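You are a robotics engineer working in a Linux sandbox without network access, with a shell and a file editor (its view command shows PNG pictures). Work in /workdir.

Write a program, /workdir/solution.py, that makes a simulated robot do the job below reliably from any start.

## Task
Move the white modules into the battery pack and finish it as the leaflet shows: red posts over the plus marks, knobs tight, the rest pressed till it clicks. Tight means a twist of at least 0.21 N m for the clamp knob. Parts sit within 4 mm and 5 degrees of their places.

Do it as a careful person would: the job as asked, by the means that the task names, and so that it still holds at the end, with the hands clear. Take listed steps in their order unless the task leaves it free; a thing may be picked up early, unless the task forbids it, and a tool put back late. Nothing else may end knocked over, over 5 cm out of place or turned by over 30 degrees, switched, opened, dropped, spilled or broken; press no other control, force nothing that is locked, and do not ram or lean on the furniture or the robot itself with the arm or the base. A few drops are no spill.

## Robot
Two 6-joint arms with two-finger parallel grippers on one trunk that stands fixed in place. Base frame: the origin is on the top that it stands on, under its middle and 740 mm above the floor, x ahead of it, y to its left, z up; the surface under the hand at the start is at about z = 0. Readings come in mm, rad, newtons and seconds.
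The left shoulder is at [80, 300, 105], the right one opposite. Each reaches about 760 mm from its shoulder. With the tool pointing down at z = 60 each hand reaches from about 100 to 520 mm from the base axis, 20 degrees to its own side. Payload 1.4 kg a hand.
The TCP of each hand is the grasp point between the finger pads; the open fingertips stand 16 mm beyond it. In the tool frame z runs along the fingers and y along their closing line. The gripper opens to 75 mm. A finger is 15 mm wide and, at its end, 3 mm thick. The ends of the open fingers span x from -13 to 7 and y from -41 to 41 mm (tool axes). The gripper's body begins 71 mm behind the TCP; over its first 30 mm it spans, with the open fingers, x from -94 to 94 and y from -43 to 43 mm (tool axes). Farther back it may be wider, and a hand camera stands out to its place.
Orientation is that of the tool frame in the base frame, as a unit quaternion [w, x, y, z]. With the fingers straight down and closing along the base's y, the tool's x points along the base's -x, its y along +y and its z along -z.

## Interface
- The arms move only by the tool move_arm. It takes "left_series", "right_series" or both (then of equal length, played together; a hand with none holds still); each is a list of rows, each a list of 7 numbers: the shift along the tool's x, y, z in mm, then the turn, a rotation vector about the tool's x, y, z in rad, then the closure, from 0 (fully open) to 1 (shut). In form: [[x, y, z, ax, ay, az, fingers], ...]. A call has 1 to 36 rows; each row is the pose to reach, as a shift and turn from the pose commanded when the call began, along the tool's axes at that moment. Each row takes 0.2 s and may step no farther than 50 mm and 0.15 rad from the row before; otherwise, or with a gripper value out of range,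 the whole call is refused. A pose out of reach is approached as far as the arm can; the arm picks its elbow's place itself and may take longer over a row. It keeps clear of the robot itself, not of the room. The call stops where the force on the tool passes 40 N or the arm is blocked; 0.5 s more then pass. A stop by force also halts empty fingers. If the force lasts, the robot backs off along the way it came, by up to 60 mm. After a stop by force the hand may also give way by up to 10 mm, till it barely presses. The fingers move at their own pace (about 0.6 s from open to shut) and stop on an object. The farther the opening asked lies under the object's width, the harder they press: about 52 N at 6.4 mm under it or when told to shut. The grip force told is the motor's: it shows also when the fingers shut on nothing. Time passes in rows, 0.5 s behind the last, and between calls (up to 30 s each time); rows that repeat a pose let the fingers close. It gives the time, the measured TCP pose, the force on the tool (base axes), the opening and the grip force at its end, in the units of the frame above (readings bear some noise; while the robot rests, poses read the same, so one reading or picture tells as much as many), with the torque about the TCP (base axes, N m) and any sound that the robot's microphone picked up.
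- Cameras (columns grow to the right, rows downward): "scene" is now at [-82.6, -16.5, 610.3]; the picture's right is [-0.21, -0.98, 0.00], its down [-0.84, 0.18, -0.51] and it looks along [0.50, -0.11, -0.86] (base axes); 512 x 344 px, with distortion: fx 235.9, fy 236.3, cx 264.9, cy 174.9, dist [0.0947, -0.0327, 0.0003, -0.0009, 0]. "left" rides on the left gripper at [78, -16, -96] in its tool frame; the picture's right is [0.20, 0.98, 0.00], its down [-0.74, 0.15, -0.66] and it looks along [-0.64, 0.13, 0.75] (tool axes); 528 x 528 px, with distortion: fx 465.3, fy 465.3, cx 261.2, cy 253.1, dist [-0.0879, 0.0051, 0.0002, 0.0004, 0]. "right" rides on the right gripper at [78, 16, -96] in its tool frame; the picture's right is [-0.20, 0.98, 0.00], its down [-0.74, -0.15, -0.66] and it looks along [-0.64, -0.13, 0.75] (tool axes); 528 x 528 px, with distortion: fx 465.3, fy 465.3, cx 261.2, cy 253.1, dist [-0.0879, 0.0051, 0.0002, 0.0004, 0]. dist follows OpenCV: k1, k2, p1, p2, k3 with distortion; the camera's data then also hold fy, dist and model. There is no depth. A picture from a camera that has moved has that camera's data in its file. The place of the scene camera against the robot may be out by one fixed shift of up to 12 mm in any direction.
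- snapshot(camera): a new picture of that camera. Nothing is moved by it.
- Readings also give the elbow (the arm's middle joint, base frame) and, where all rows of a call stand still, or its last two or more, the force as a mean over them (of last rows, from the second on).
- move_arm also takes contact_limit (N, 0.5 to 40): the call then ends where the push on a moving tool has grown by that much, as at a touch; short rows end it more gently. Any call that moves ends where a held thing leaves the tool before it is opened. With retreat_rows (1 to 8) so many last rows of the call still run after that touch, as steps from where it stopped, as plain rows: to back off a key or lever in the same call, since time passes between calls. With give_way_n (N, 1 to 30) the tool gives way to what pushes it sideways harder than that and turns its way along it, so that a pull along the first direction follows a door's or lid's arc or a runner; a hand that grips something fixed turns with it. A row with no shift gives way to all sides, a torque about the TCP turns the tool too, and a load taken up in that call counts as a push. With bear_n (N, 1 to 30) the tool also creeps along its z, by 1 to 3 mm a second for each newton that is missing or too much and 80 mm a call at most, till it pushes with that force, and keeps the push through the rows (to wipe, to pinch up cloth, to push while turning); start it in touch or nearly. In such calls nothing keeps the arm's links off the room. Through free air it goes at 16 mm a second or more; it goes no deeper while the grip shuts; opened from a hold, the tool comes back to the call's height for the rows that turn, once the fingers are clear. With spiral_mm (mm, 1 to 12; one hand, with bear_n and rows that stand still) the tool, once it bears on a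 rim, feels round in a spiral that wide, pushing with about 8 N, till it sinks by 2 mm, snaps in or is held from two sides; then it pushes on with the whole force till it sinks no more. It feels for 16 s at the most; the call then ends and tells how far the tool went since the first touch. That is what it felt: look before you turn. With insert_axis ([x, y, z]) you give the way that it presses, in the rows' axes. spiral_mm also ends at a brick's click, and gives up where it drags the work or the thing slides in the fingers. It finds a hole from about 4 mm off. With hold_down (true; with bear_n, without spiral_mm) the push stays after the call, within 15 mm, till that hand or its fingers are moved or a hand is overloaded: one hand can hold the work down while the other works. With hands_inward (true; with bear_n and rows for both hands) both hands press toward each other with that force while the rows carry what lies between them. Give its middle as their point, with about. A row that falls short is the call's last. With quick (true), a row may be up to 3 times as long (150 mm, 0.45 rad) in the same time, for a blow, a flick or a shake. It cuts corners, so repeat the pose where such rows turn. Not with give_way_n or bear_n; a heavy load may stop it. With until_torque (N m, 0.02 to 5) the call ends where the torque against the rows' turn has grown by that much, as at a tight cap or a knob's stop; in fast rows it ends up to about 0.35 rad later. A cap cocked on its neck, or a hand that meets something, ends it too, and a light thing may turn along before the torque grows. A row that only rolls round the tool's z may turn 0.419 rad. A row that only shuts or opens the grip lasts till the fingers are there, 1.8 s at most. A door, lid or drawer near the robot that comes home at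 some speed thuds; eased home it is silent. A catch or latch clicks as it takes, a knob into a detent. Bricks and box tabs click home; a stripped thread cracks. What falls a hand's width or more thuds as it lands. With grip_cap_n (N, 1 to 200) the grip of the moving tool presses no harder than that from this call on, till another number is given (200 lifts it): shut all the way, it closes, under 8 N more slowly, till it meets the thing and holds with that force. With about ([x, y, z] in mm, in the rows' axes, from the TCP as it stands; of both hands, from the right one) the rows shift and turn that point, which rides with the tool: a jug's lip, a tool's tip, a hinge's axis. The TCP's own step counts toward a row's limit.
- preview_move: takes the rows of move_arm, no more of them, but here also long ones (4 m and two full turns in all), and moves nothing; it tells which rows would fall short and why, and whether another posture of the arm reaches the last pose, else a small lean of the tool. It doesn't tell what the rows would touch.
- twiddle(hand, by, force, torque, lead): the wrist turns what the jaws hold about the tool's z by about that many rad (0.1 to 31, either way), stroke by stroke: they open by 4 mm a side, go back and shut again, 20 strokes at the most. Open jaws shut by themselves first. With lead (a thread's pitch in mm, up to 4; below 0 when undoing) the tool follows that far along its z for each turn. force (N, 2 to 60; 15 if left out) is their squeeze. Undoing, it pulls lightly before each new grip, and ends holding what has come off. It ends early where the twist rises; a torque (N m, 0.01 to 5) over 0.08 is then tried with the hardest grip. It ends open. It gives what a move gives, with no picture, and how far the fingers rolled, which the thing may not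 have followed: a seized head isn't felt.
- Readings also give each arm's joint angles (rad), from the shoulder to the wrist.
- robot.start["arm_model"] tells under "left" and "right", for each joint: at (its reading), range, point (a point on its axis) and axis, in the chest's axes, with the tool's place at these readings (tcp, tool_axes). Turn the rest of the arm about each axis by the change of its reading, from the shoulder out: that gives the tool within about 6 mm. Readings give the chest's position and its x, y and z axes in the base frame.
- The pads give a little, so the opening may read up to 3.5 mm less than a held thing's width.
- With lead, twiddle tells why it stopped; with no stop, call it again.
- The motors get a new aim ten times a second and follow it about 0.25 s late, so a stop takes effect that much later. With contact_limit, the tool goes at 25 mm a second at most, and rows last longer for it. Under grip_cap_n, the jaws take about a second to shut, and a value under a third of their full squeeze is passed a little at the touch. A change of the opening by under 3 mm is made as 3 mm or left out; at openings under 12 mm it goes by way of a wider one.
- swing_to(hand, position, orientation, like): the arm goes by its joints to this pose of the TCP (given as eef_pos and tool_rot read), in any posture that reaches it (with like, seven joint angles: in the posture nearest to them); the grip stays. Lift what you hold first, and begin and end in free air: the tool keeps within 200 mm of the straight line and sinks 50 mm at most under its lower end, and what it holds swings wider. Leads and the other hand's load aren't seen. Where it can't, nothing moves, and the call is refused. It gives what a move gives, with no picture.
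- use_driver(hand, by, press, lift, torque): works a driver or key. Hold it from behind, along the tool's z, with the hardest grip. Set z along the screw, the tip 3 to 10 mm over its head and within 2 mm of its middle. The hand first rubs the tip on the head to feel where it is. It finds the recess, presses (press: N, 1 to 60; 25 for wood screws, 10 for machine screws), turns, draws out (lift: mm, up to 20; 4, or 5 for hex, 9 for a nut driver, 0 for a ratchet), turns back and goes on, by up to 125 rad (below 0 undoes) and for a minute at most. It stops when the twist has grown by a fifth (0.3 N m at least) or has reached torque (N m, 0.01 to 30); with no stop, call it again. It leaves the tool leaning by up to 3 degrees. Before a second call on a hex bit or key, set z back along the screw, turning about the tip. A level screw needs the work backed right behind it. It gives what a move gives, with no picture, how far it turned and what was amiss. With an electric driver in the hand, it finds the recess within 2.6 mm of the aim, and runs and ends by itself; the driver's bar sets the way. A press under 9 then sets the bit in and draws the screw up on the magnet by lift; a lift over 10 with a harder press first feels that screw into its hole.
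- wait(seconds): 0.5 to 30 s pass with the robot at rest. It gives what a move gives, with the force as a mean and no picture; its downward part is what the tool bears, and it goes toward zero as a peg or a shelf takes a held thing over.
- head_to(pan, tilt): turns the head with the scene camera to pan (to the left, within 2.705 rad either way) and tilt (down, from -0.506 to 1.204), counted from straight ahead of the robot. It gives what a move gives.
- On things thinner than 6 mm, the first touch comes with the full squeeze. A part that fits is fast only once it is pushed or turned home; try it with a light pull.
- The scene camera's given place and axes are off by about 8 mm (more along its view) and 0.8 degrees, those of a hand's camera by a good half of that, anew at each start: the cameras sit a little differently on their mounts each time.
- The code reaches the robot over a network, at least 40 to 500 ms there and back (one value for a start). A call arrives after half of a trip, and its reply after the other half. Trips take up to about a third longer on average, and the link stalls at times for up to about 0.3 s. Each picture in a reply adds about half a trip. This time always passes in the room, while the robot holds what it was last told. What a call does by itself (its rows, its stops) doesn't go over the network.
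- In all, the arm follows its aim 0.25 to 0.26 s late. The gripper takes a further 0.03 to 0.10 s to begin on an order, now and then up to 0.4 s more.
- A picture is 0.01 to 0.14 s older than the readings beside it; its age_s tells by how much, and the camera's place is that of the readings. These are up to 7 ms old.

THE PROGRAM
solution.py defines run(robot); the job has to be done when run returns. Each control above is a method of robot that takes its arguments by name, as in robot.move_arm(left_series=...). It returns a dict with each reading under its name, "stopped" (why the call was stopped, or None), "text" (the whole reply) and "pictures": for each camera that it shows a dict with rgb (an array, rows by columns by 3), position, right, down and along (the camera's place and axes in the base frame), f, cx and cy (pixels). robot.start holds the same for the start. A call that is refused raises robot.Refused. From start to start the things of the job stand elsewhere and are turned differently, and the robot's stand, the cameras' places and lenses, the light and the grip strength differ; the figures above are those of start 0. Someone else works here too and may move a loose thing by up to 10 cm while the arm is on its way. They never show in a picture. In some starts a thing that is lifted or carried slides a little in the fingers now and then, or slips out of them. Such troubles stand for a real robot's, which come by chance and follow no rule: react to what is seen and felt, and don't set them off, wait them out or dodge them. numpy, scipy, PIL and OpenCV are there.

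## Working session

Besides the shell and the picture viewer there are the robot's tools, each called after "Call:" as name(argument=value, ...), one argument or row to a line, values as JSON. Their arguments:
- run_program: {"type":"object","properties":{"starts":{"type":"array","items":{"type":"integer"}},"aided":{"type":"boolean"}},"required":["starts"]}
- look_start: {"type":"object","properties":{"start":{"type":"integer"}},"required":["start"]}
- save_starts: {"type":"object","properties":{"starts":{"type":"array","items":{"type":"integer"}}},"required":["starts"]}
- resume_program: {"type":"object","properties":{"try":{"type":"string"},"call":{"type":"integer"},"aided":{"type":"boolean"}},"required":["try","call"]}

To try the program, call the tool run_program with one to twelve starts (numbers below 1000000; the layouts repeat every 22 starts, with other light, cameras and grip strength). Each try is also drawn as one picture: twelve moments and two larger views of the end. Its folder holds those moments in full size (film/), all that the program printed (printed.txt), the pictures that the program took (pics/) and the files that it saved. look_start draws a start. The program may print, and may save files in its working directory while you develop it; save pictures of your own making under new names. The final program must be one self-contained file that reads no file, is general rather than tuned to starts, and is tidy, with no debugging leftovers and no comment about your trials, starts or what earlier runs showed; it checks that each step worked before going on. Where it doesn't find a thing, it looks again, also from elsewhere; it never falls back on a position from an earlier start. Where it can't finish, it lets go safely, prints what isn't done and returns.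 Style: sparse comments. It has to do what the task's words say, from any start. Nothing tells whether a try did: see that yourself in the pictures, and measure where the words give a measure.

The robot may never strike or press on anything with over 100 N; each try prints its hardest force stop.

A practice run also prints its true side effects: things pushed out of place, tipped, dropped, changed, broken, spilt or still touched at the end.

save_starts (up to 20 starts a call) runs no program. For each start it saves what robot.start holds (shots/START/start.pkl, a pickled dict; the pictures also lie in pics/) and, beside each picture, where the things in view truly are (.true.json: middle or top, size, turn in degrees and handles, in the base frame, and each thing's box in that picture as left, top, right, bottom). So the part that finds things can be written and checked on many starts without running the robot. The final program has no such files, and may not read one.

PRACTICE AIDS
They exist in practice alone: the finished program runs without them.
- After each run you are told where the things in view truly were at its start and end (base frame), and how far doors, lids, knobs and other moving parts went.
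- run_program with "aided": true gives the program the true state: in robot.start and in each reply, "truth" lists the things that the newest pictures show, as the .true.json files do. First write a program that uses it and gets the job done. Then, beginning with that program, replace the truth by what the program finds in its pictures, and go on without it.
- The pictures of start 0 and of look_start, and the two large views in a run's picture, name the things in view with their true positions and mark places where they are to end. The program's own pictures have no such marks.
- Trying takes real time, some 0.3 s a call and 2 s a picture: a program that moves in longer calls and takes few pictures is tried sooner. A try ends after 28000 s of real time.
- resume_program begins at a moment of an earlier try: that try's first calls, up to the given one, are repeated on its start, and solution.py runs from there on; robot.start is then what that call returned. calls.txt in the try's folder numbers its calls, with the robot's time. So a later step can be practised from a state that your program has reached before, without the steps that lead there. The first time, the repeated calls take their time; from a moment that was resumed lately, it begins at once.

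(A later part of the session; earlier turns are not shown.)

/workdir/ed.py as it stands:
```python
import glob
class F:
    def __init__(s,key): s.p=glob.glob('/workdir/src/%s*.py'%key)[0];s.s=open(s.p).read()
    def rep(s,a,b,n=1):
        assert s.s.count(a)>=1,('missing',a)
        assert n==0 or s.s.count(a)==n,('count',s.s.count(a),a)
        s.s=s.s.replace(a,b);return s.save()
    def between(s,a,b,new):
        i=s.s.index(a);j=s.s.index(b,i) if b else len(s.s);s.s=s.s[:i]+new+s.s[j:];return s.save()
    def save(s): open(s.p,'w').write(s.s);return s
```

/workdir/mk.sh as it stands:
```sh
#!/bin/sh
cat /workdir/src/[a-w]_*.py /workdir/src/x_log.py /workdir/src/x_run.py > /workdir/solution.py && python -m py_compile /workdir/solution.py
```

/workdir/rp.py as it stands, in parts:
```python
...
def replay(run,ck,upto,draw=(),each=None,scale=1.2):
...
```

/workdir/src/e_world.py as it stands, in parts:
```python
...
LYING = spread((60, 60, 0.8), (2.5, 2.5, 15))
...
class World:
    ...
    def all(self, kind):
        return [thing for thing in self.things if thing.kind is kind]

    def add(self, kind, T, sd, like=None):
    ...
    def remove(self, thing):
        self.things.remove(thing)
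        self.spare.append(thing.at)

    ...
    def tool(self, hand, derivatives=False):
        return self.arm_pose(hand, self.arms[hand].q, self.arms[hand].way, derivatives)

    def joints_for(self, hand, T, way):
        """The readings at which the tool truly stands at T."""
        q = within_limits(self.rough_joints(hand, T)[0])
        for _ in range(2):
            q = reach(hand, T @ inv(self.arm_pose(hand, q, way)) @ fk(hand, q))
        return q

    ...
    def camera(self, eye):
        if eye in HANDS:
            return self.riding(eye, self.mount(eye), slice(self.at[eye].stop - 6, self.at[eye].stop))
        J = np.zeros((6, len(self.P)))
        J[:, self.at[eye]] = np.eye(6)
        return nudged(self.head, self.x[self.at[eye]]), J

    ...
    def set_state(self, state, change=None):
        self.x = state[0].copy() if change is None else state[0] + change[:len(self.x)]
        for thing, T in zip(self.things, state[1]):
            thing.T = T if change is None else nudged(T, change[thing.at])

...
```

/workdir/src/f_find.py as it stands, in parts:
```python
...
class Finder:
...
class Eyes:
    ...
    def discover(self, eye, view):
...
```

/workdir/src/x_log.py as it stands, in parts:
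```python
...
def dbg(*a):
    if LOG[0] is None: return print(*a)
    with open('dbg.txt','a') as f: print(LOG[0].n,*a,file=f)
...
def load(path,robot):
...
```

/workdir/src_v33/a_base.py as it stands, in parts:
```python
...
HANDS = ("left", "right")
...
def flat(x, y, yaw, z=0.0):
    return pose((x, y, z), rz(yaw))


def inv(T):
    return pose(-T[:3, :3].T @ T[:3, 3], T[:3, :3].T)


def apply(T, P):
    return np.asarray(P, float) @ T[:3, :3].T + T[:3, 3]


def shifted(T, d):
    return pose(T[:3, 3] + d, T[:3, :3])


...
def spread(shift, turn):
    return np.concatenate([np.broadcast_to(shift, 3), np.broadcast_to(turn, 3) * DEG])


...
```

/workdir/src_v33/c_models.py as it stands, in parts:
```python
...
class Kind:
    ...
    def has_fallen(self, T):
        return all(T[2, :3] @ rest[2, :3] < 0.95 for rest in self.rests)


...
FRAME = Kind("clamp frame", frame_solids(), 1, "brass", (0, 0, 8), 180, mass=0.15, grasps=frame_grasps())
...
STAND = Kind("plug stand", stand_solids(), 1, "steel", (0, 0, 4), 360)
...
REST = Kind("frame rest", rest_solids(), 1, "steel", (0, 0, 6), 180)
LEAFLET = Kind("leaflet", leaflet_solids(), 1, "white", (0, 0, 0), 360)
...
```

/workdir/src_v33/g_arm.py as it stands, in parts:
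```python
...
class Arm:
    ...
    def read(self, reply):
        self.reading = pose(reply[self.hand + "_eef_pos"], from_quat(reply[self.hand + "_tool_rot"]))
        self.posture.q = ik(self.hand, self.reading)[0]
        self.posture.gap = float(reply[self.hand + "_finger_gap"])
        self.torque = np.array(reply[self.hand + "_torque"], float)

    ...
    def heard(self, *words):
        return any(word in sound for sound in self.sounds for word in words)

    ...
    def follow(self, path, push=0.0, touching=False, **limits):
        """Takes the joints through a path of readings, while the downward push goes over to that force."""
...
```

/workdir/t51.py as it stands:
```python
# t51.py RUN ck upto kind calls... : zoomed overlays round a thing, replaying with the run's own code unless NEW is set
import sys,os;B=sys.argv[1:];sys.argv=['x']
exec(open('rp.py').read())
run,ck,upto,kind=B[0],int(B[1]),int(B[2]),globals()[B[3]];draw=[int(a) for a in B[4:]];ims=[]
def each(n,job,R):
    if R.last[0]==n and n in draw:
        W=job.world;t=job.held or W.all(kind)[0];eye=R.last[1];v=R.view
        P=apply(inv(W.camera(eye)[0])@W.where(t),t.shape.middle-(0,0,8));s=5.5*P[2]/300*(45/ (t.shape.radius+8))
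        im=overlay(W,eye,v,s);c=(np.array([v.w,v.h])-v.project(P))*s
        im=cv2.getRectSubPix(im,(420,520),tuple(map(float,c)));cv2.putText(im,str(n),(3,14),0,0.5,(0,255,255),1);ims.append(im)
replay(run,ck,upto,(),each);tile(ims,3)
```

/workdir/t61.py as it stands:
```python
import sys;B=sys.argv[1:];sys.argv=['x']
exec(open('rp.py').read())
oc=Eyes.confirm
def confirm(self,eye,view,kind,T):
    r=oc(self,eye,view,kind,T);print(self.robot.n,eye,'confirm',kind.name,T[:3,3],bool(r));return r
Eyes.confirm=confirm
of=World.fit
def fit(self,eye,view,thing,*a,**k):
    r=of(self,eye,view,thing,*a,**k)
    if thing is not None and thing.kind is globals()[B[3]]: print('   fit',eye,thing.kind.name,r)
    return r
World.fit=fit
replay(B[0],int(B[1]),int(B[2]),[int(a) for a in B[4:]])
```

```bash
cd /workdir && export OMP_NUM_THREADS=1 OPENBLAS_NUM_THREADS=1 && cat > t62.py <<'E'
import sys,pickle,numpy as np
d='runs/'+sys.argv[1];C=pickle.load(open(d+'/log.pkl','rb'))[1]
for n in range(int(sys.argv[2]),int(sys.argv[3])+1):
    c=C[n-1];h=next((h for h in ('left','right') if h+'_series' in c[1] or c[1].get('hand')==h),None)
    if h: r=c[2];print(n,c[0],h,len(c[1].get(h+'_series',[])),r[h+'_eef_pos'],'F',r[h+'_contact_force'],'T',r[h+'_torque'],r[h+'_finger_gap'],r.get('heard',''),np.round(np.degrees(r[h+'_joint angles'])))
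E
python t62.py 034_start47 786 793; sed -n '/^805 /,$p' runs/034_start47/dbg.txt | cut -c1-150;python t62.py 034_start47 822 833; echo;  python t62.py 034_start53 726 732; sed -n '/^755 /,$p' runs/034_start53/dbg.txt | cut -c1-150; echo; sed -n '/^6[12][0-9] /,/^76[0-9] /p' runs/034_start48/dbg.txt | cut -c1-150
```

```text
786 move_arm right 6 [243.1, -14.8, 54.4] F [-0.7, 2.0, -1.9] T [-0.03, -0.01, -0.02] 41.2  [ 84.  14.   0. 127.  33. 137. -93.]
787 move_arm right 6 [241.8, -15.1, 47.6] F [-4.6, -1.4, 9.6] T [-0.01, 0.07, 0.03] 41.2  [ 84.  15.   0. 128.  30. 138. -93.]
788 move_arm right 4 [239.6, -14.0, 43.6] F [-1.9, 1.1, 9.3] T [-0.08, 0.02, 0.03] 41.2  [ 85.  16.   0. 129.  29. 138. -93.]
789 move_arm right 3 [238.6, -13.8, 41.6] F [-2.0, 0.0, 15.2] T [-0.05, 0.01, -0.02] 41.2  [ 85.  16.   0. 129.  29. 138. -93.]
790 move_arm right 3 [237.9, -13.9, 39.5] F [-1.9, 0.3, 19.5] T [-0.06, -0.05, -0.03] 41.2  [ 85.  16.   0. 130.  28. 138. -93.]
791 move_arm right 3 [239.6, -14.5, 41.9] F [-1.0, 1.1, 2.9] T [0.08, 0.43, 0.14] 41.2  [ 85.  16.   0. 129.  28. 139. -93.]
792 swing_to right 0 [239.8, -14.5, 42.3] F [-0.3, 0.8, -0.4] T [0.02, 0.01, -0.05] 41.2  [ 85.  16.   0. 129.  28. 139. -93.]
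793 move_arm right 20 [242.3, -17.6, 151.2] F [0.7, -0.3, -0.6] T [-0.03, 0.08, 0.04] 41.2  [ 84.   3.   0. 116.  54. 138. -94.]
805 pick service plug left lean 48 gap 62 [ 290.  -234.8   12.9] 
814 at grasp [-1.6 -0.4 -0.4 | -0.1 -0.2 -0.1] gap 41.2 42.1
816 ---
816 put service plug [ 75. -94.  12.] lean 41 [244.  -18.6  11.8]
823 helper 0.60 [0.0 -0.4 0.2 | -0.5 -0.1 -0.1]
825 over [-0.7 0.3 12.3 | -0.2 0.1 -0.0] down [-0.1 0.8 7.5 | 2.0 0.1 -0.0] []
826 press 8 [234.9 -17.8  44.8] []
827 press 12 [235.9 -17.5  44.4] []
828 KEYS {'heard': 'snap'}
828 press 16 [236.1 -17.1  40.4] ['snap']
824 move_arm left 6 [239.7, -21.3, 53.2] F [0.1, -1.0, 0.3] T [0.04, -0.02, -0.01] 41.2  [ 83.  16.   0. 121.  34. 129. -99.]
825 move_arm left 6 [238.4, -21.8, 46.8] F [-1.7, 0.1, 7.4] T [0.12, 0.08, -0.02] 41.2  [ 84.  17.   0. 122.  31. 131. -98.]
826 move_arm left 4 [237.4, -22.0, 43.8] F [-0.4, 0.4, 11.2] T [0.08, 0.08, -0.01] 41.2  [ 84.  17.   0. 122.  30. 131. -98.]
827 move_arm left 3 [237.6, -21.7, 41.9] F [-1.4, -0.2, 14.9] T [0.11, -0.02, -0.01] 41.2  [ 84.  17.   0. 122.  30. 131. -98.]
828 move_arm left 3 [236.9, -21.4, 36.3] F [-1.0, -0.6, 18.0] T [-0.01, -0.01, -0.05] 41.2 snap [ 84.  18.   0. 123.  29. 131. -98.]
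829 move_arm right 33 [132.9, -621.7, 373.6] F [-0.3, -1.1, 0.9] T [0.03, 0.01, 0.03] 49.1  [-77.  -3.   0.  58.  74.  90.   0.]
830 move_arm left 7 [238.7, -21.5, 41.2] F [0.3, 0.1, 0.2] T [-0.04, 0.01, -0.03] 41.2  [ 84.  18.   0. 123.  29. 132. -98.]
831 move_arm left 1 [238.4, -21.6, 41.3] F [-0.3, -0.8, -0.3] T [0.02, -0.04, 0.0] 62.2  [ 84.  18.   0. 123.  29. 132. -98.]
832 move_arm left 14 [209.5, -18.8, 104.7] F [-0.3, -1.0, 0.4] T [0.01, 0.0, 0.04] 62.2  [ 89.  11.   0. 115.  49. 133. -91.]

726 move_arm right 6 [263.3, 3.9, 50.0] F [-0.7, 1.6, -0.5] T [0.0, 0.04, 0.0] 41.0  [  81.   18.    0.  123.   31.  137. -100.]
727 move_arm right 6 [260.6, 4.8, 44.0] F [-2.4, -1.3, 8.9] T [-0.06, 0.16, 0.05] 41.0  [ 81.  20.   0. 123.  29. 139. -99.]
728 move_arm right 4 [259.6, 5.2, 42.6] F [-1.4, -1.3, 11.5] T [-0.01, 0.11, 0.08] 41.0  [ 82.  20.   0. 124.  29. 138. -99.]
729 move_arm right 3 [259.2, 4.7, 38.3] F [-2.8, 2.0, 15.4] T [-0.05, 0.05, 0.0] 41.0  [ 82.  21.   0. 124.  28. 138. -99.]
730 move_arm right 3 [259.7, 5.3, 39.2] F [-0.8, -2.0, 2.5] T [0.21, 0.54, 0.32] 41.0  [ 82.  21.   0. 124.  28. 139. -99.]
731 swing_to right 0 [260.1, 5.2, 39.9] F [0.5, -0.1, -1.1] T [-0.03, -0.05, 0.0] 41.0  [ 82.  21.   0. 124.  28. 139. -99.]
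732 move_arm right 20 [262.8, 2.9, 147.9] F [0.7, -0.3, 0.4] T [-0.07, 0.06, 0.05] 41.0  [  81.    9.    0.  111.   53.  138. -100.]
755 at grasp [0.9 0.7 -0.9 | 0.1 0.2 -0.0] gap 41.0 42.1
757 load 0.39 [7.7 0.6 12.7 | -0.2 -4.4 -0.3]
757 ---
757 put service plug None lean 37 [150.  -26.9  12.9]
762 over [-0.7 -4.7 1.0 | -0.1 0.1 0.0] down [-0.6 0.4 2.7 | 0.5 -0.2 0.1] []
765 ---
765 costs [2.5]
765 pick service plug left lean 42 gap 62 [149.4 -24.2  12.9] 
769 sees True 0.38 [-0.0 0.1 -0.1 | 0.1 0.1 -0.0]
774 at grasp [-1.1 -0.1 -0.5 | 0.1 -0.1 0.1] gap 41.0 42.1
776 load 0.39 [0.7 0.5 -0.1 | -0.3 2.8 -0.3]
776 ---
776 put service plug [ 75. -94.  12.] lean 45 [264.3   6.5  11.7]
782 load 0.56 [3.2 -0.3 3.0 | 0.4 5.1 0.0]
783 helper 0.61 [0.2 -7.3 0.8 | -8.7 -0.3 -0.7]
785 over [-0.8 0.1 12.5 | -0.0 0.3 0.1] down [0.1 -0.1 6.3 | 1.7 0.4 -0.5] []
786 press 8 [256.9   7.6  41.5] []
787 press 12 [256.6   7.5  40.8] []
788 press 16 [256.4   8.9  40.2] []
789 press 20 [256.3   9.9  38.5] []
790 press 24 [256.   10.4  37.1] []
791 press 28 [255.3  10.4  37.1] []
797 ---
799 sees True 0.57 [-0.3 -0.2 2.0 | 1.1 -2.9 -0.7]
802 press 8 [260.    6.7  85.7] []
803 press 12 [259.1   9.9  83.2] []
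804 KEYS {'heard': 'snap'}
804 press 16 [260.8   7.7  81.4] ['snap']
805 proud [np.float64(1.0738138674748114)]

612 KEYS {'heard': 'snap'}
612 over [0.2 0.4 14.8 | 0.0 0.1 0.0] down [0.6 -0.6 0.6 | -0.1 -0.2 0.0] ['snap']
616 ---
616 costs [5.6]
618 pick cell monitor left lean 46 gap 63 [341.7 459.1  12.2] 
622 sees True 0.31 [-0.9 0.6 0.2 | 0.1 -0.1 0.0]
625 at grasp [0.2 -0.3 -0.1 | -0.1 -0.3 -0.1] gap 55.1 56.4
627 ---
627 put cell monitor None lean 41 [425.1 391.6   6.8]
636 over [-0.8 -0.1 11.8 | -0.0 0.2 -0.3] down [-0.2 2.8 10.4 | 1.9 -0.2 -0.3] []
640 over [0.3 0.3 11.9 | -0.0 0.1 -0.0] down [0.7 1.5 10.5 | 1.9 -0.1 -0.5] []
644 over [0.5 -0.4 13.3 | -0.1 -0.1 -0.0] down [1.5 3.9 11.0 | 2.3 -0.2 -0.3] []
648 over [-0.8 -1.7 12.2 | 0.1 0.0 0.0] down [0.5 0.9 10.4 | 1.7 -0.3 -0.1] []
652 over [-0.5 2.4 11.9 | 0.0 -0.1 0.2] down [1.2 4.8 10.4 | 1.8 -0.3 -0.3] []
657 over [0.1 -0.9 12.9 | -0.2 0.0 -0.1] down [1.5 5.7 10.8 | 2.2 -0.7 -0.0] []
661 over [2.2 0.3 12.2 | 0.1 0.1 -0.1] down [3.0 2.0 9.9 | 1.5 -0.8 0.3] []
665 over [-1.9 -0.6 11.3 | -0.0 -0.0 0.0] down [-1.0 4.2 10.4 | 1.8 -0.2 -0.3] []
671 over [-0.9 -3.7 11.9 | -0.0 0.3 0.1] down [-0.6 -1.3 9.7 | 1.9 0.3 -0.3] []
675 over [0.5 4.2 12.6 | 0.0 -0.1 0.0] down [1.2 6.9 10.4 | 1.9 -0.3 -0.3] []
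675 TROUBLE the cell monitor does not go in
677 ---
677 put cell monitor None lean 42 [425.6 392.3   6.8]
684 over [0.0 0.0 11.2 | -0.0 0.0 -0.0] down [2.0 3.2 10.3 | 2.1 -0.4 -0.4] []
690 over [-0.4 -0.1 12.3 | 0.2 0.1 -0.1] down [-0.7 2.2 9.7 | 0.9 0.1 -0.0] []
696 over [0.3 -0.8 12.7 | -0.2 0.0 -0.0] down [-0.7 4.0 10.5 | 2.0 0.2 -0.4] []
700 over [-0.7 -2.2 11.6 | 0.0 0.4 0.2] down [-0.8 0.2 9.8 | 1.7 0.2 -0.4] []
704 over [-0.2 1.9 13.2 | 0.1 -0.1 -0.1] down [-0.7 4.2 9.8 | 0.9 -0.1 0.0] []
708 over [-0.3 0.1 12.8 | -0.0 0.2 0.1] down [2.8 3.6 10.2 | 1.7 -0.7 -0.3] []
712 over [1.5 -0.1 11.0 | 0.1 0.2 -0.0] down [3.4 1.9 10.1 | 1.2 -0.6 -0.3] []
716 over [-1.9 -0.5 12.8 | 0.1 0.0 -0.0] down [-1.4 4.3 10.0 | 1.6 0.1 -0.2] []
721 over [-0.4 -3.5 12.8 | 0.2 0.2 -0.0] down [1.7 -1.9 10.2 | 1.3 -0.7 -0.3] []
726 over [0.1 3.6 12.0 | -0.0 0.1 -0.2] down [1.4 6.7 10.3 | 1.9 -0.9 0.1] []
726 TROUBLE the cell monitor does not go in
728 ---
728 put cell monitor None lean 42 [270. 230.   0.]
735 helper 0.70 [0.9 0.6 0.1 | 0.4 -0.8 0.2]
736 over [-1.1 0.6 3.5 | 0.8 0.2 0.1] down [0.4 -0.3 -0.3 | 0.1 -0.3 0.1] []
740 ---
740 costs [0.0]
740 pick cell monitor left lean 0 gap 75 [269.1 229.1   0. ] 
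747 at grasp [-0.4 -0.1 1.6 | -0.2 -0.3 -0.1] gap 55.1 56.4
749 ---
749 put cell monitor [-75. -94.  12.] lean 0 [153.   20.4  11.4]
758 over [0.1 -0.2 12.8 | -0.1 -0.2 0.1] down [-0.2 0.5 1.1 | -0.0 0.3 0.0] []
759 press 8 [153.2  20.6  52.4] []
760 KEYS {'heard': 'snap'}
```

```bash
cd /workdir && export OMP_NUM_THREADS=1 OPENBLAS_NUM_THREADS=1 && grep -n snapshot runs/034_start48/calls.txt | awk -F: '$1>625 && $1<650' | cut -c1-60; python t51.py 034_start48 627 645 MONITOR 630 633 638 642 >/dev/null; grep -n -A12 "^STAND" src/c_models.py | head -50
```

```text
627:627 1415.0 s snapshot
630:630 1425.5 s snapshot
632:632 1427.4 s snapshot
638:638 1436.5 s snapshot
642:642 1442.0 s snapshot
646:646 1447.6 s snapshot
230:STAND = Kind("plug stand", stand_solids(), 1, "steel", (0, 0, 4), 360)
231-RACK = Kind("spacer rack", rack_solids(), 1, "steel", (0, 0, 6), 180)
232-SLOTS = [pose((k * 44, 0, 6)) for k in range(-2, 3)]
233-FULL_RACK = Kind("full rack", rack_solids() + [s.moved(T) for T in SLOTS for s in spacer_solids(False)], 1, "dark", (0, 0, 45), 180)
234-REST = Kind("frame rest", rest_solids(), 1, "steel", (0, 0, 6), 180)
235-LEAFLET = Kind("leaflet", leaflet_solids(), 1, "white", (0, 0, 0), 360)
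236-KINDS = (CHASSIS, FRAME, MODULE, LINK, PLUG, MONITOR, STAND, KNOB, RED_CAP, FULL_RACK, RACK, SPACER, REST, BLACK_CAP, LEAFLET)
```

```bash
cd /workdir && export OMP_NUM_THREADS=1 OPENBLAS_NUM_THREADS=1 && python rp.py 034_start48 627 643 630 632 638 642 | cut -c1-160 | head -8; grep -n -A10 "def stand_solids" src/c_models.py
```

```text
627 put cell monitor None lean 41 [425.08 391.61   6.8 ]
627 snapshot
628 left 36 tool [431.05 382.38  90.28] z [ 1.12  6.48 -7.54] F [-0.2, 0.8, 1.5] gap 55.1 q [ -9.37  24.01 100.22  59.42 -41.73  89.58]
629 left 5 tool [424.63 384.12  74.75] z [ 0.98  6.5  -7.53] F [-0.7, 0.0, -1.2] gap 55.1 q [ -9.27  24.56 103.22  56.83 -41.73  89.49]
630 snapshot
631 left 6 tool [424.37 384.79  60.12] z [ 0.81  6.65 -7.43] F [0.3, 0.7, -1.2] gap 55.1 q [ -9.32  27.29 103.49  55.55 -42.55  88.23]
632 snapshot
633 left 6 tool [423.46 385.1   57.62] z [ 0.77  6.65 -7.43] F [-0.7, -0.6, -0.6] gap 55.1 q [ -9.31  27.45 103.86  55.26 -42.53  88.51]
113:def stand_solids():
114-    return [box(0, 0, 84.2, 26, 0, 4, "steel")] + socket(-44, 0, 26.5, 10.5, 5, 4, 16, "steel") + \
115-        socket(44, 0, 21.6, 13.5, 5, 4, 16, "steel")
116-
117-
118-def rack_solids():
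119-    return [box(0, 0, 105, 40, 0, 6, "steel")] + [box(k * 44 + s * 9.9, 0, 1.7, 30, 6, 21.6, "shiny") for k in range(-2, 3) for s in BOTH]
120-
121-
122-def rest_solids():
123-    return [box(s * 100, 0, 6, 36, 0, 14, "steel") for s in BOTH] + [box(0, 0, 100, 8, 0, 4, "steel")]
```

View /workdir/v/m.png

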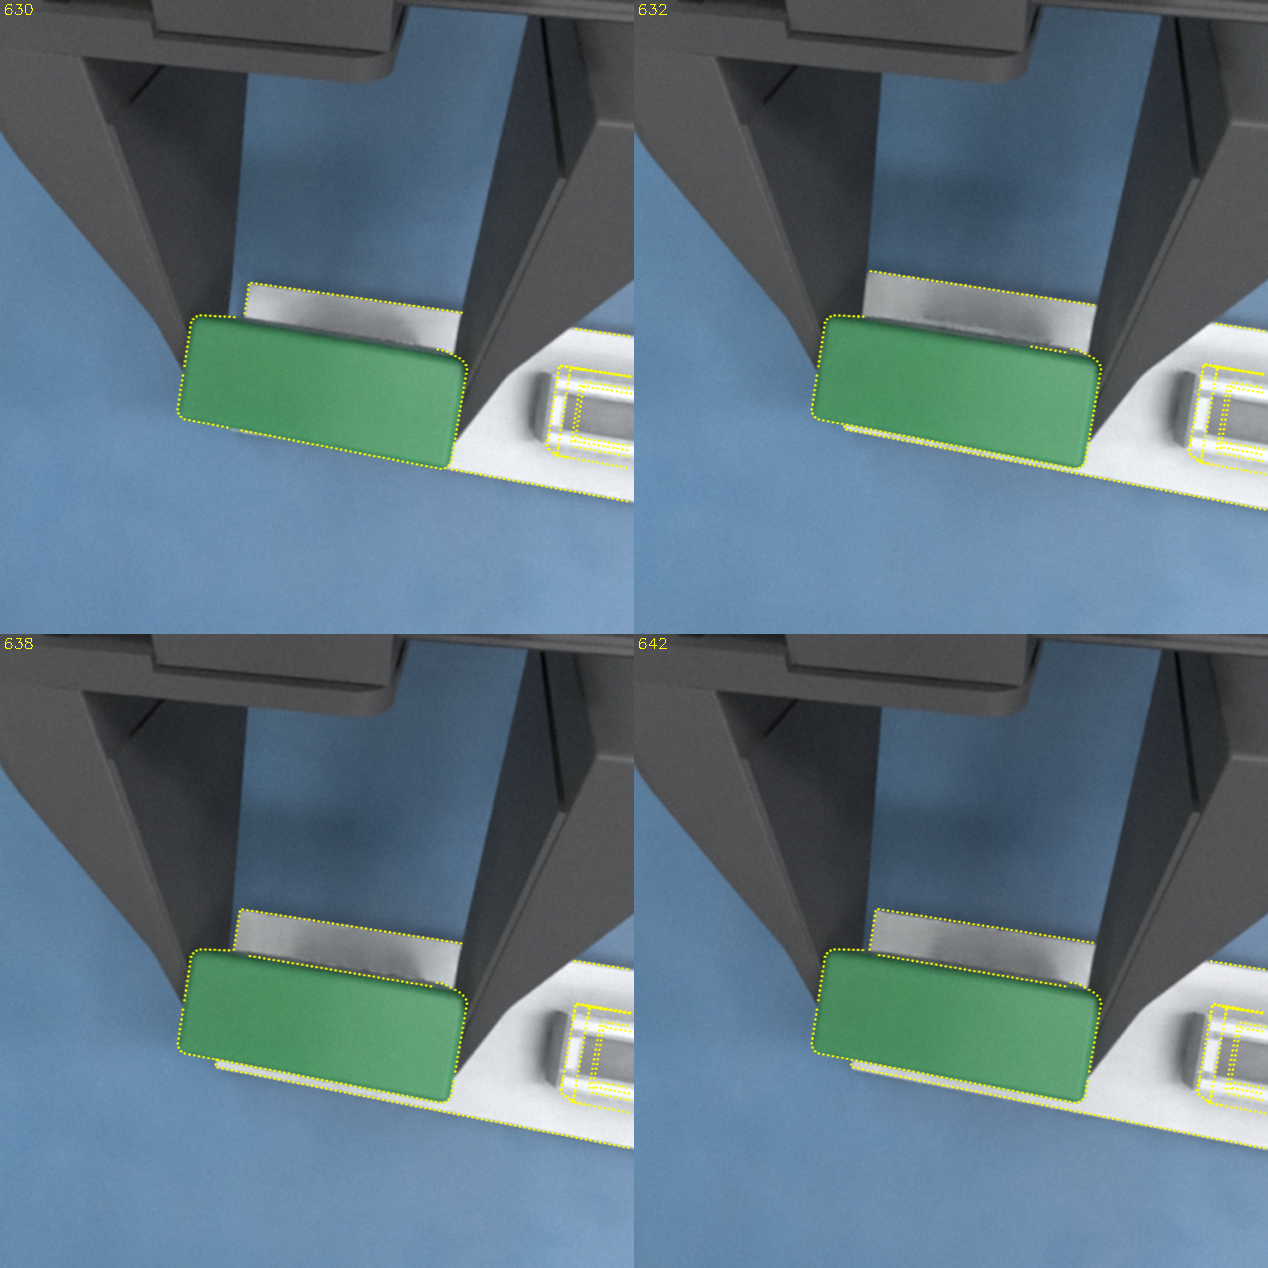

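```bash
cd /workdir && export OMP_NUM_THREADS=1 OPENBLAS_NUM_THREADS=1 && cat > e2.py <<'E'
from ed import F
F('f').between("    def rating(self","    def discover(self",'''    def merit(self, eye, view, thing, T):
        """How well a thing's edges would fit a picture at that pose; nothing is taken in."""
        state, P = self.world.state(), self.world.P.copy()
        thing.T = T
        merit = self.world.fit(eye, view, thing, spread(3, 3), 0.2) or 0.0
        self.world.set_state(state)
        self.world.P = P
        return merit

    def orient(self, eye, view, stand):
        """The stand's ends look much alike, so every close view has a vote on which is which."""
        turned = stand.T @ flat(0, 0, math.pi)
        self.votes += self.merit(eye, view, stand, stand.T) - self.merit(eye, view, stand, turned)
        dbg('stand votes %.2f' % self.votes) #dbg
        if self.votes < 0:
            stand.T, self.votes = turned, -self.votes

    def rating(self, eye, view, score, T, kind):
        """How likely a guess is: by its colours, from near by also by its edges, and less so if it has the part fallen over."""
        if eye in HANDS and score > 0.25 and kind.falls:
            thing = self.world.add(kind, T, LYING)
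            score += 1.3 * self.merit(eye, view, thing, T)
            self.world.remove(thing)
        return score - 0.12 * kind.has_fallen(T)

''')
F('f').rep("""        return fitted + self.discover(eye, view)
""","""        fitted += self.discover(eye, view)
        for stand in world.all(STAND):
            if stand in fitted and eye in HANDS:
                self.orient(eye, view, stand)
        return fitted
""")
F('f').rep("self.last_seen, self.lost = {}, set()","self.last_seen, self.lost, self.votes = {}, set(), 0.0")
F('f').rep("""        if kind is FRAME and not world.all(REST):""","""        if kind is STAND:
            self.votes = 0.0
        if kind is FRAME and not world.all(REST):""")
F('x_log').rep("job.eyes.__dict__.setdefault('lost',set())","job.eyes.__dict__.setdefault('lost',set());job.eyes.__dict__.setdefault('votes',0)")
F('k').rep("""        for force in range(8, most + 1, 4):
            if arm.heard("snap", "click"):
                break
            arm.follow([arm.joints_for(shifted(arm.tool, (0, 0, -2)))], push=force)
            dbg('press', force, arm.tool[:3, 3], arm.sounds) #dbg
""","""        with contextlib.suppress(Trouble):
            for force in range(8, most + 1, 4):
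                if arm.heard("snap", "click"):
                    break
                arm.follow([arm.joints_for(shifted(arm.tool, (0, 0, -2)))], push=force)
                dbg('press', force, arm.tool[:3, 3], arm.sounds) #dbg
""")
E
python e2.py && ./mk.sh && (for r in 48 47 51; do echo $r; python t61.py 034_start$r 0 120 REST | grep -E "stand|DIV|DISP"; done > o1.txt & for r in 46 52 53; do echo $r; python t61.py 034_start$r 0 120 REST | grep -E "stand|DIV|DISP"; done > o2.txt; wait; cat o1.txt o2.txt)
```

```text
48
27 left confirm plug stand [378.66 397.87   0.  ] True
27 stand votes -0.03
27 search ['service plug', 'busbar link', 'clamp knob', 'cell monitor', 'plug stand'] [380. 410.   0.]
35 stand votes 0.08
49 stand votes 0.10
51 stand votes 0.14
72 stand votes 0.34
74 stand votes 0.52
96 stand votes 0.58
47
26 left confirm plug stand [348.63 486.98   0.  ] True
26 stand votes 0.03
26 search ['red cap', 'service plug', 'busbar link', 'clamp knob', 'plug stand'] [350. 500.   0.]
63 stand votes 0.06
66 stand votes 0.08
68 stand votes 0.12
70 stand votes 0.18
92 stand votes 0.25
94 stand votes 0.31
51
19 right confirm plug stand [193.71 502.64   0.  ] False
23 right confirm plug stand [589.76 184.47   0.  ] True
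23 stand votes 0.02
80 stand votes 0.01
102 stand votes 0.01
46
28 search ['red cap', 'busbar link', 'clamp knob', 'black cap', 'cell monitor', 'plug stand', 'module'] [ 70. 130.   0.]
30 search ['red cap', 'busbar link', 'clamp knob', 'black cap', 'cell monitor', 'plug stand', 'module'] [ 430. -290.    0.]
33 left confirm plug stand [ 108.08 1031.92    0.  ] False
33 left confirm plug stand [320.07 985.72  -0.  ] False
33 left confirm plug stand [353.41 602.93   0.  ] True
33 stand votes 0.02
33 search ['red cap', 'busbar link', 'cell monitor', 'plug stand', 'module'] [120. 690.   0.]
43 DISPROVED plug stand [354.53 601.22  -0.  ]
43 left confirm plug stand [361.8  686.18   0.  ] True
43 stand votes 0.05
DIVERGED at 48 snapshot move_arm
52
16 DISPROVED busbar link [ 258.32 -306.12    0.  ]
DIVERGED at 27 snapshot move_arm
53
21 right confirm plug stand [170.43 558.02   0.  ] False
25 search ['red cap', 'service plug', 'busbar link', 'clamp knob', 'cell monitor', 'plug stand', 'module'] [ 250. -250.    0.]
27 search ['red cap', 'service plug', 'busbar link', 'clamp knob', 'cell monitor', 'plug stand', 'module'] [150.   0.   0.]
30 left confirm plug stand [339.11 538.33   0.  ] True
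30 stand votes 0.07
30 search ['red cap', 'service plug', 'busbar link', 'cell monitor', 'plug stand', 'module'] [380. 610.   0.]
38 stand votes 0.13
40 stand votes 0.16
42 stand votes 0.18
83 stand votes 0.20
85 stand votes 0.21
```

```bash
cd /workdir && export OMP_NUM_THREADS=1 OPENBLAS_NUM_THREADS=1 && python t61.py 034_start52 0 28 LINK | tail -32; python t61.py 034_start51 0 103 STAND 19 23 80 102 | grep -E "stand"
```

```text
6 scene confirm chassis [283.44 -68.46   0.  ] True
6 scene confirm module [166.94 262.18   0.  ] True
6 scene confirm full rack [ 442.67 -411.89   -0.  ] True
6 scene confirm module [236.61 160.84   0.  ] True
6 scene confirm module [509.29 298.12   0.  ] True
6 scene confirm module [385.99 190.42   0.  ] True
6 scene confirm clamp frame [424.27 -51.84  14.  ] True
6 scene confirm leaflet [486. -24.   0.] True
   fit left busbar link 0.5801572398815364
   fit left busbar link 0.3326934778774748
12 left confirm cell monitor [116.22 -21.16  10.9 ] False
12 left confirm cell monitor [116.28 -20.92  10.9 ] False
   fit left busbar link 0.5809373024147112
12 left confirm busbar link [ 257.4 -301.3   -0. ] True
   fit left busbar link None
12 left confirm busbar link [ 180.61 -289.55   -0.  ] False
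12 left confirm service plug [ 185.85 -284.81   12.9 ] False
12 left confirm black cap [ 180.24 -286.89    0.  ] False
12 left confirm black cap [ 184.8  -365.94    0.  ] False
   fit left busbar link None
   fit left busbar link None
16 DISPROVED busbar link [ 258.32 -306.12    0.  ]
   fit left busbar link 0.48641153738754134
16 left confirm cell monitor [119.01 -22.88  10.9 ] True
   fit left busbar link None
16 left confirm busbar link [ 185.11 -297.19    0.  ] False
16 left confirm clamp knob [ 249.7  -377.37    0.  ] False
16 left confirm service plug [ 150.35 -306.07   12.9 ] False
16 left confirm red cap [ 300.13 -448.92    0.  ] False
Mishap: the right arm is held up
26 TROUBLE the right arm is held up
DIVERGED at 27 snapshot move_arm
19 right confirm plug stand [193.71 502.64   0.  ] False
   fit right plug stand 0.5495333474559553
23 right confirm plug stand [589.76 184.47   0.  ] True
   fit right plug stand 0.5569228680879271
   fit right plug stand 0.5346082072864057
23 stand votes 0.02
   fit right plug stand None
   fit right plug stand None
   fit left plug stand 0.6595058477851548
   fit left plug stand 0.6597479802526504
   fit left plug stand 0.6672554689148492
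80 stand votes 0.01
   fit left plug stand None
   fit left plug stand None
   fit left plug stand 0.6924776810561716
   fit left plug stand 0.6926194980759016
   fit left plug stand 0.6926194980759016
102 stand votes 0.01
```

View /workdir/v/m.png

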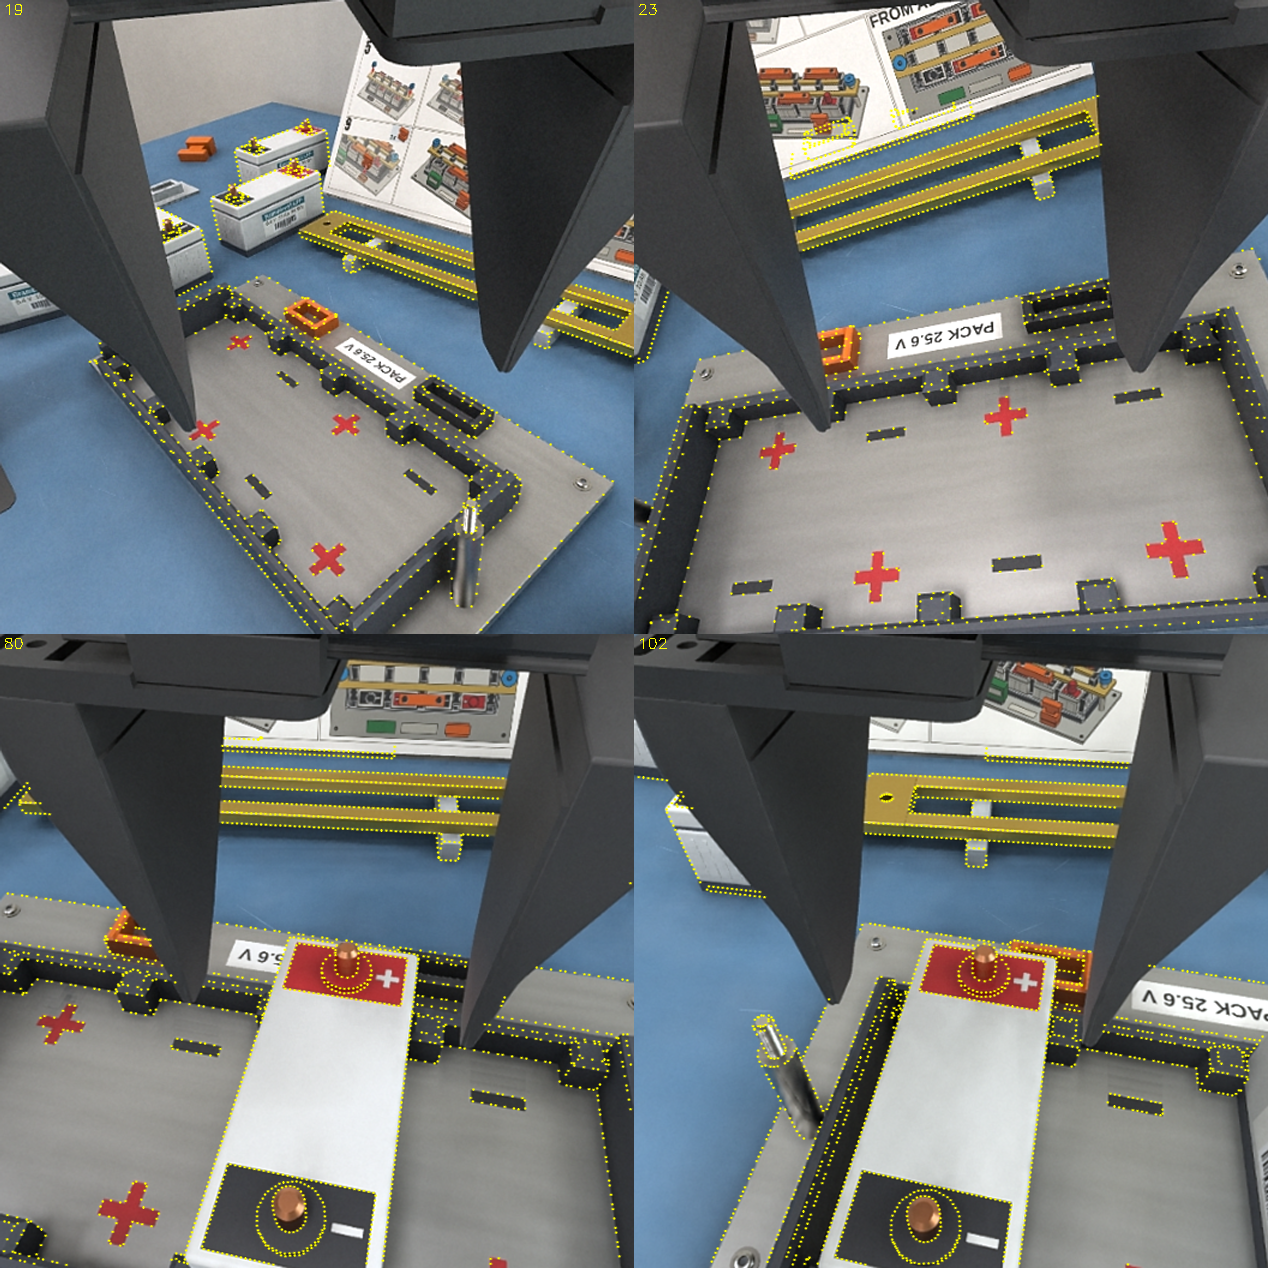

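```bash
cd /workdir && export OMP_NUM_THREADS=1 OPENBLAS_NUM_THREADS=1 && grep -n -A4 "def leaflet_solids" src/c_models.py; cat > t63.py <<'E'
import sys;B=sys.argv[1:];sys.argv=['x']
exec(open('rp.py').read())
for d in sorted(glob.glob('runs/03[0-4]_*')+glob.glob('runs/02[5-9]_*')):
    cks=sorted(int(p.split('_')[-1][:-4]) for p in glob.glob(d+'/ck_[0-9]*.pkl'))
    if len(cks)<3 or cks[0]: continue
    try: job=load(d+'/ck_%d.pkl'%cks[2],None)
    except Exception as e: print(d,e);continue
    L=job.world.all(LEAFLET)
    if not L: print(d,'no leaflet');continue
    o=[(t.kind.name,np.round(apply(inv(L[0].T)@t.T,t.shape.middle)[:2]).tolist()) for t in job.world.things if t.kind not in(LEAFLET,REST) and not t.hand]
    print(d,[x for x in o if abs(x[1][0])<270 and x[1][1]>-75])
E
python t63.py
```

```text
126:def leaflet_solids():
127-    return [Solid([oblong(-218, 218, -2, 170, 0), oblong(-218, 218, 105, 170, 280)], "any", edges=False)]
128-
129-
130-def lying(shape, R):
runs/032_start20 [('clamp frame', [-9.0, -66.0])]
runs/032_start21 [('clamp frame', [7.0, -72.0])]
runs/032_start44 [('clamp frame', [-68.0, -73.0])]
runs/032_start58 [('clamp frame', [-19.0, -65.0])]
runs/034_start46 [('clamp frame', [-36.0, -73.0]), ('module', [-241.0, 20.0])]
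runs/034_start47 [('clamp frame', [3.0, -58.0])]
runs/034_start48 [('clamp frame', [10.0, -60.0])]
runs/034_start51 [('plug stand', [27.0, -15.0])]
runs/034_start52 [('clamp frame', [5.0, -40.0])]
runs/034_start53 [('module', [-262.0, -69.0]), ('clamp frame', [-8.0, -60.0])]
```

```bash
cd /workdir && export OMP_NUM_THREADS=1 OPENBLAS_NUM_THREADS=1 && cat > t64.py <<'E'
import sys;B=sys.argv[1:];sys.argv=['x']
exec(open('rp.py').read())
import io,contextlib
oc=Eyes.confirm;og=Finder.guesses;S={};out=[]
def guesses(self,kind,*a):
    r=og(self,kind,*a)
    for s,T in r: S[id(T)]=s
    return r
def confirm(self,eye,view,kind,T):
    self.world.last_fit=None
    r=oc(self,eye,view,kind,T);lf=self.world.last_fit
    if r and eye in HANDS or kind is STAND: out.append('%s %s %s %s score %.2f share %.2f dist %.0f %s'%(self.robot.n,eye,kind.name,np.round(T[:2,3]),S[id(T)],lf['share'] if lf else 0,np.linalg.norm(T[:3,3]-self.world.camera(eye)[0][:3,3]),'OK' if r else ''))
    return r
Eyes.confirm=confirm;Finder.guesses=guesses
for run in B:
    out.clear()
    with contextlib.redirect_stdout(io.StringIO()):
        try: replay(run,0,60)
        except Exception as e: out.append(repr(e))
    print(run);print('\n'.join('   '+o for o in out if 'stand' in o or float(o.split('score')[1][:5])<0.4 ))
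E
python t64.py 034_start46 034_start47 034_start48 034_start51 034_start53 > o1.txt & python t64.py 032_start20 032_start21 032_start44 032_start58 031_start41 > o2.txt; wait; cat o1.txt o2.txt
```

```text
034_start46
   33 left plug stand [ 108. 1032.] score 0.43 share 0.32 dist 566 
   33 left plug stand [320. 986.] score 0.42 share 0.06 dist 632 
   33 left plug stand [353. 603.] score 0.41 share 0.58 dist 486 OK
   43 left plug stand [362. 686.] score 0.65 share 0.71 dist 338 OK
034_start47
   21 right cell monitor [572. 370.] score 0.39 share 0.80 dist 612 OK
   26 left plug stand [349. 487.] score 0.92 share 0.62 dist 322 OK
034_start48
   27 left plug stand [379. 398.] score 0.80 share 0.55 dist 324 OK
034_start51
   19 right plug stand [194. 503.] score 0.29 share 0.00 dist 686 
   23 right plug stand [590. 184.] score 0.52 share 0.55 dist 532 OK
034_start53
   21 right plug stand [170. 558.] score 0.32 share 0.21 dist 696 
   30 left plug stand [339. 538.] score 0.58 share 0.52 dist 313 OK
032_start20
   26 left plug stand [384. 514.] score 0.87 share 0.55 dist 326 OK
032_start21
   34 left plug stand [437. 684.] score 0.33 share 0.00 dist 484 
   36 left plug stand [349. 685.] score 0.65 share 0.68 dist 307 OK
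032_start44

032_start58
   34 left plug stand [307. 644.] score 0.47 share 0.14 dist 338 
   34 left plug stand [ 113. 1025.] score 0.45 share 0.18 dist 713 
   34 left plug stand [393. 983.] score 0.40 share 0.03 dist 606 
   36 left plug stand [330. 682.] score 0.88 share 0.60 dist 355 OK
031_start41Traceback (most recent call last):
  File "/workdir/t64.py", line 20, in <module>
    print(run);print('\n'.join('   '+o for o in out if 'stand' in o or float(o.split('score')[1][:5])<0.4 ))
                     ~~~~~~~~~^^^^^^^^^^^^^^^^^^^^^^^^^^^^^^^^^^^^^^^^^^^^^^^^^^^^^^^^^^^^^^^^^^^^^^^^^^^^^
  File "/workdir/t64.py", line 20, in <genexpr>
    print(run);print('\n'.join('   '+o for o in out if 'stand' in o or float(o.split('score')[1][:5])<0.4 ))
                                                                             ~~~~~~~~~~~~~~~~^^^
IndexError: list index out of range
```

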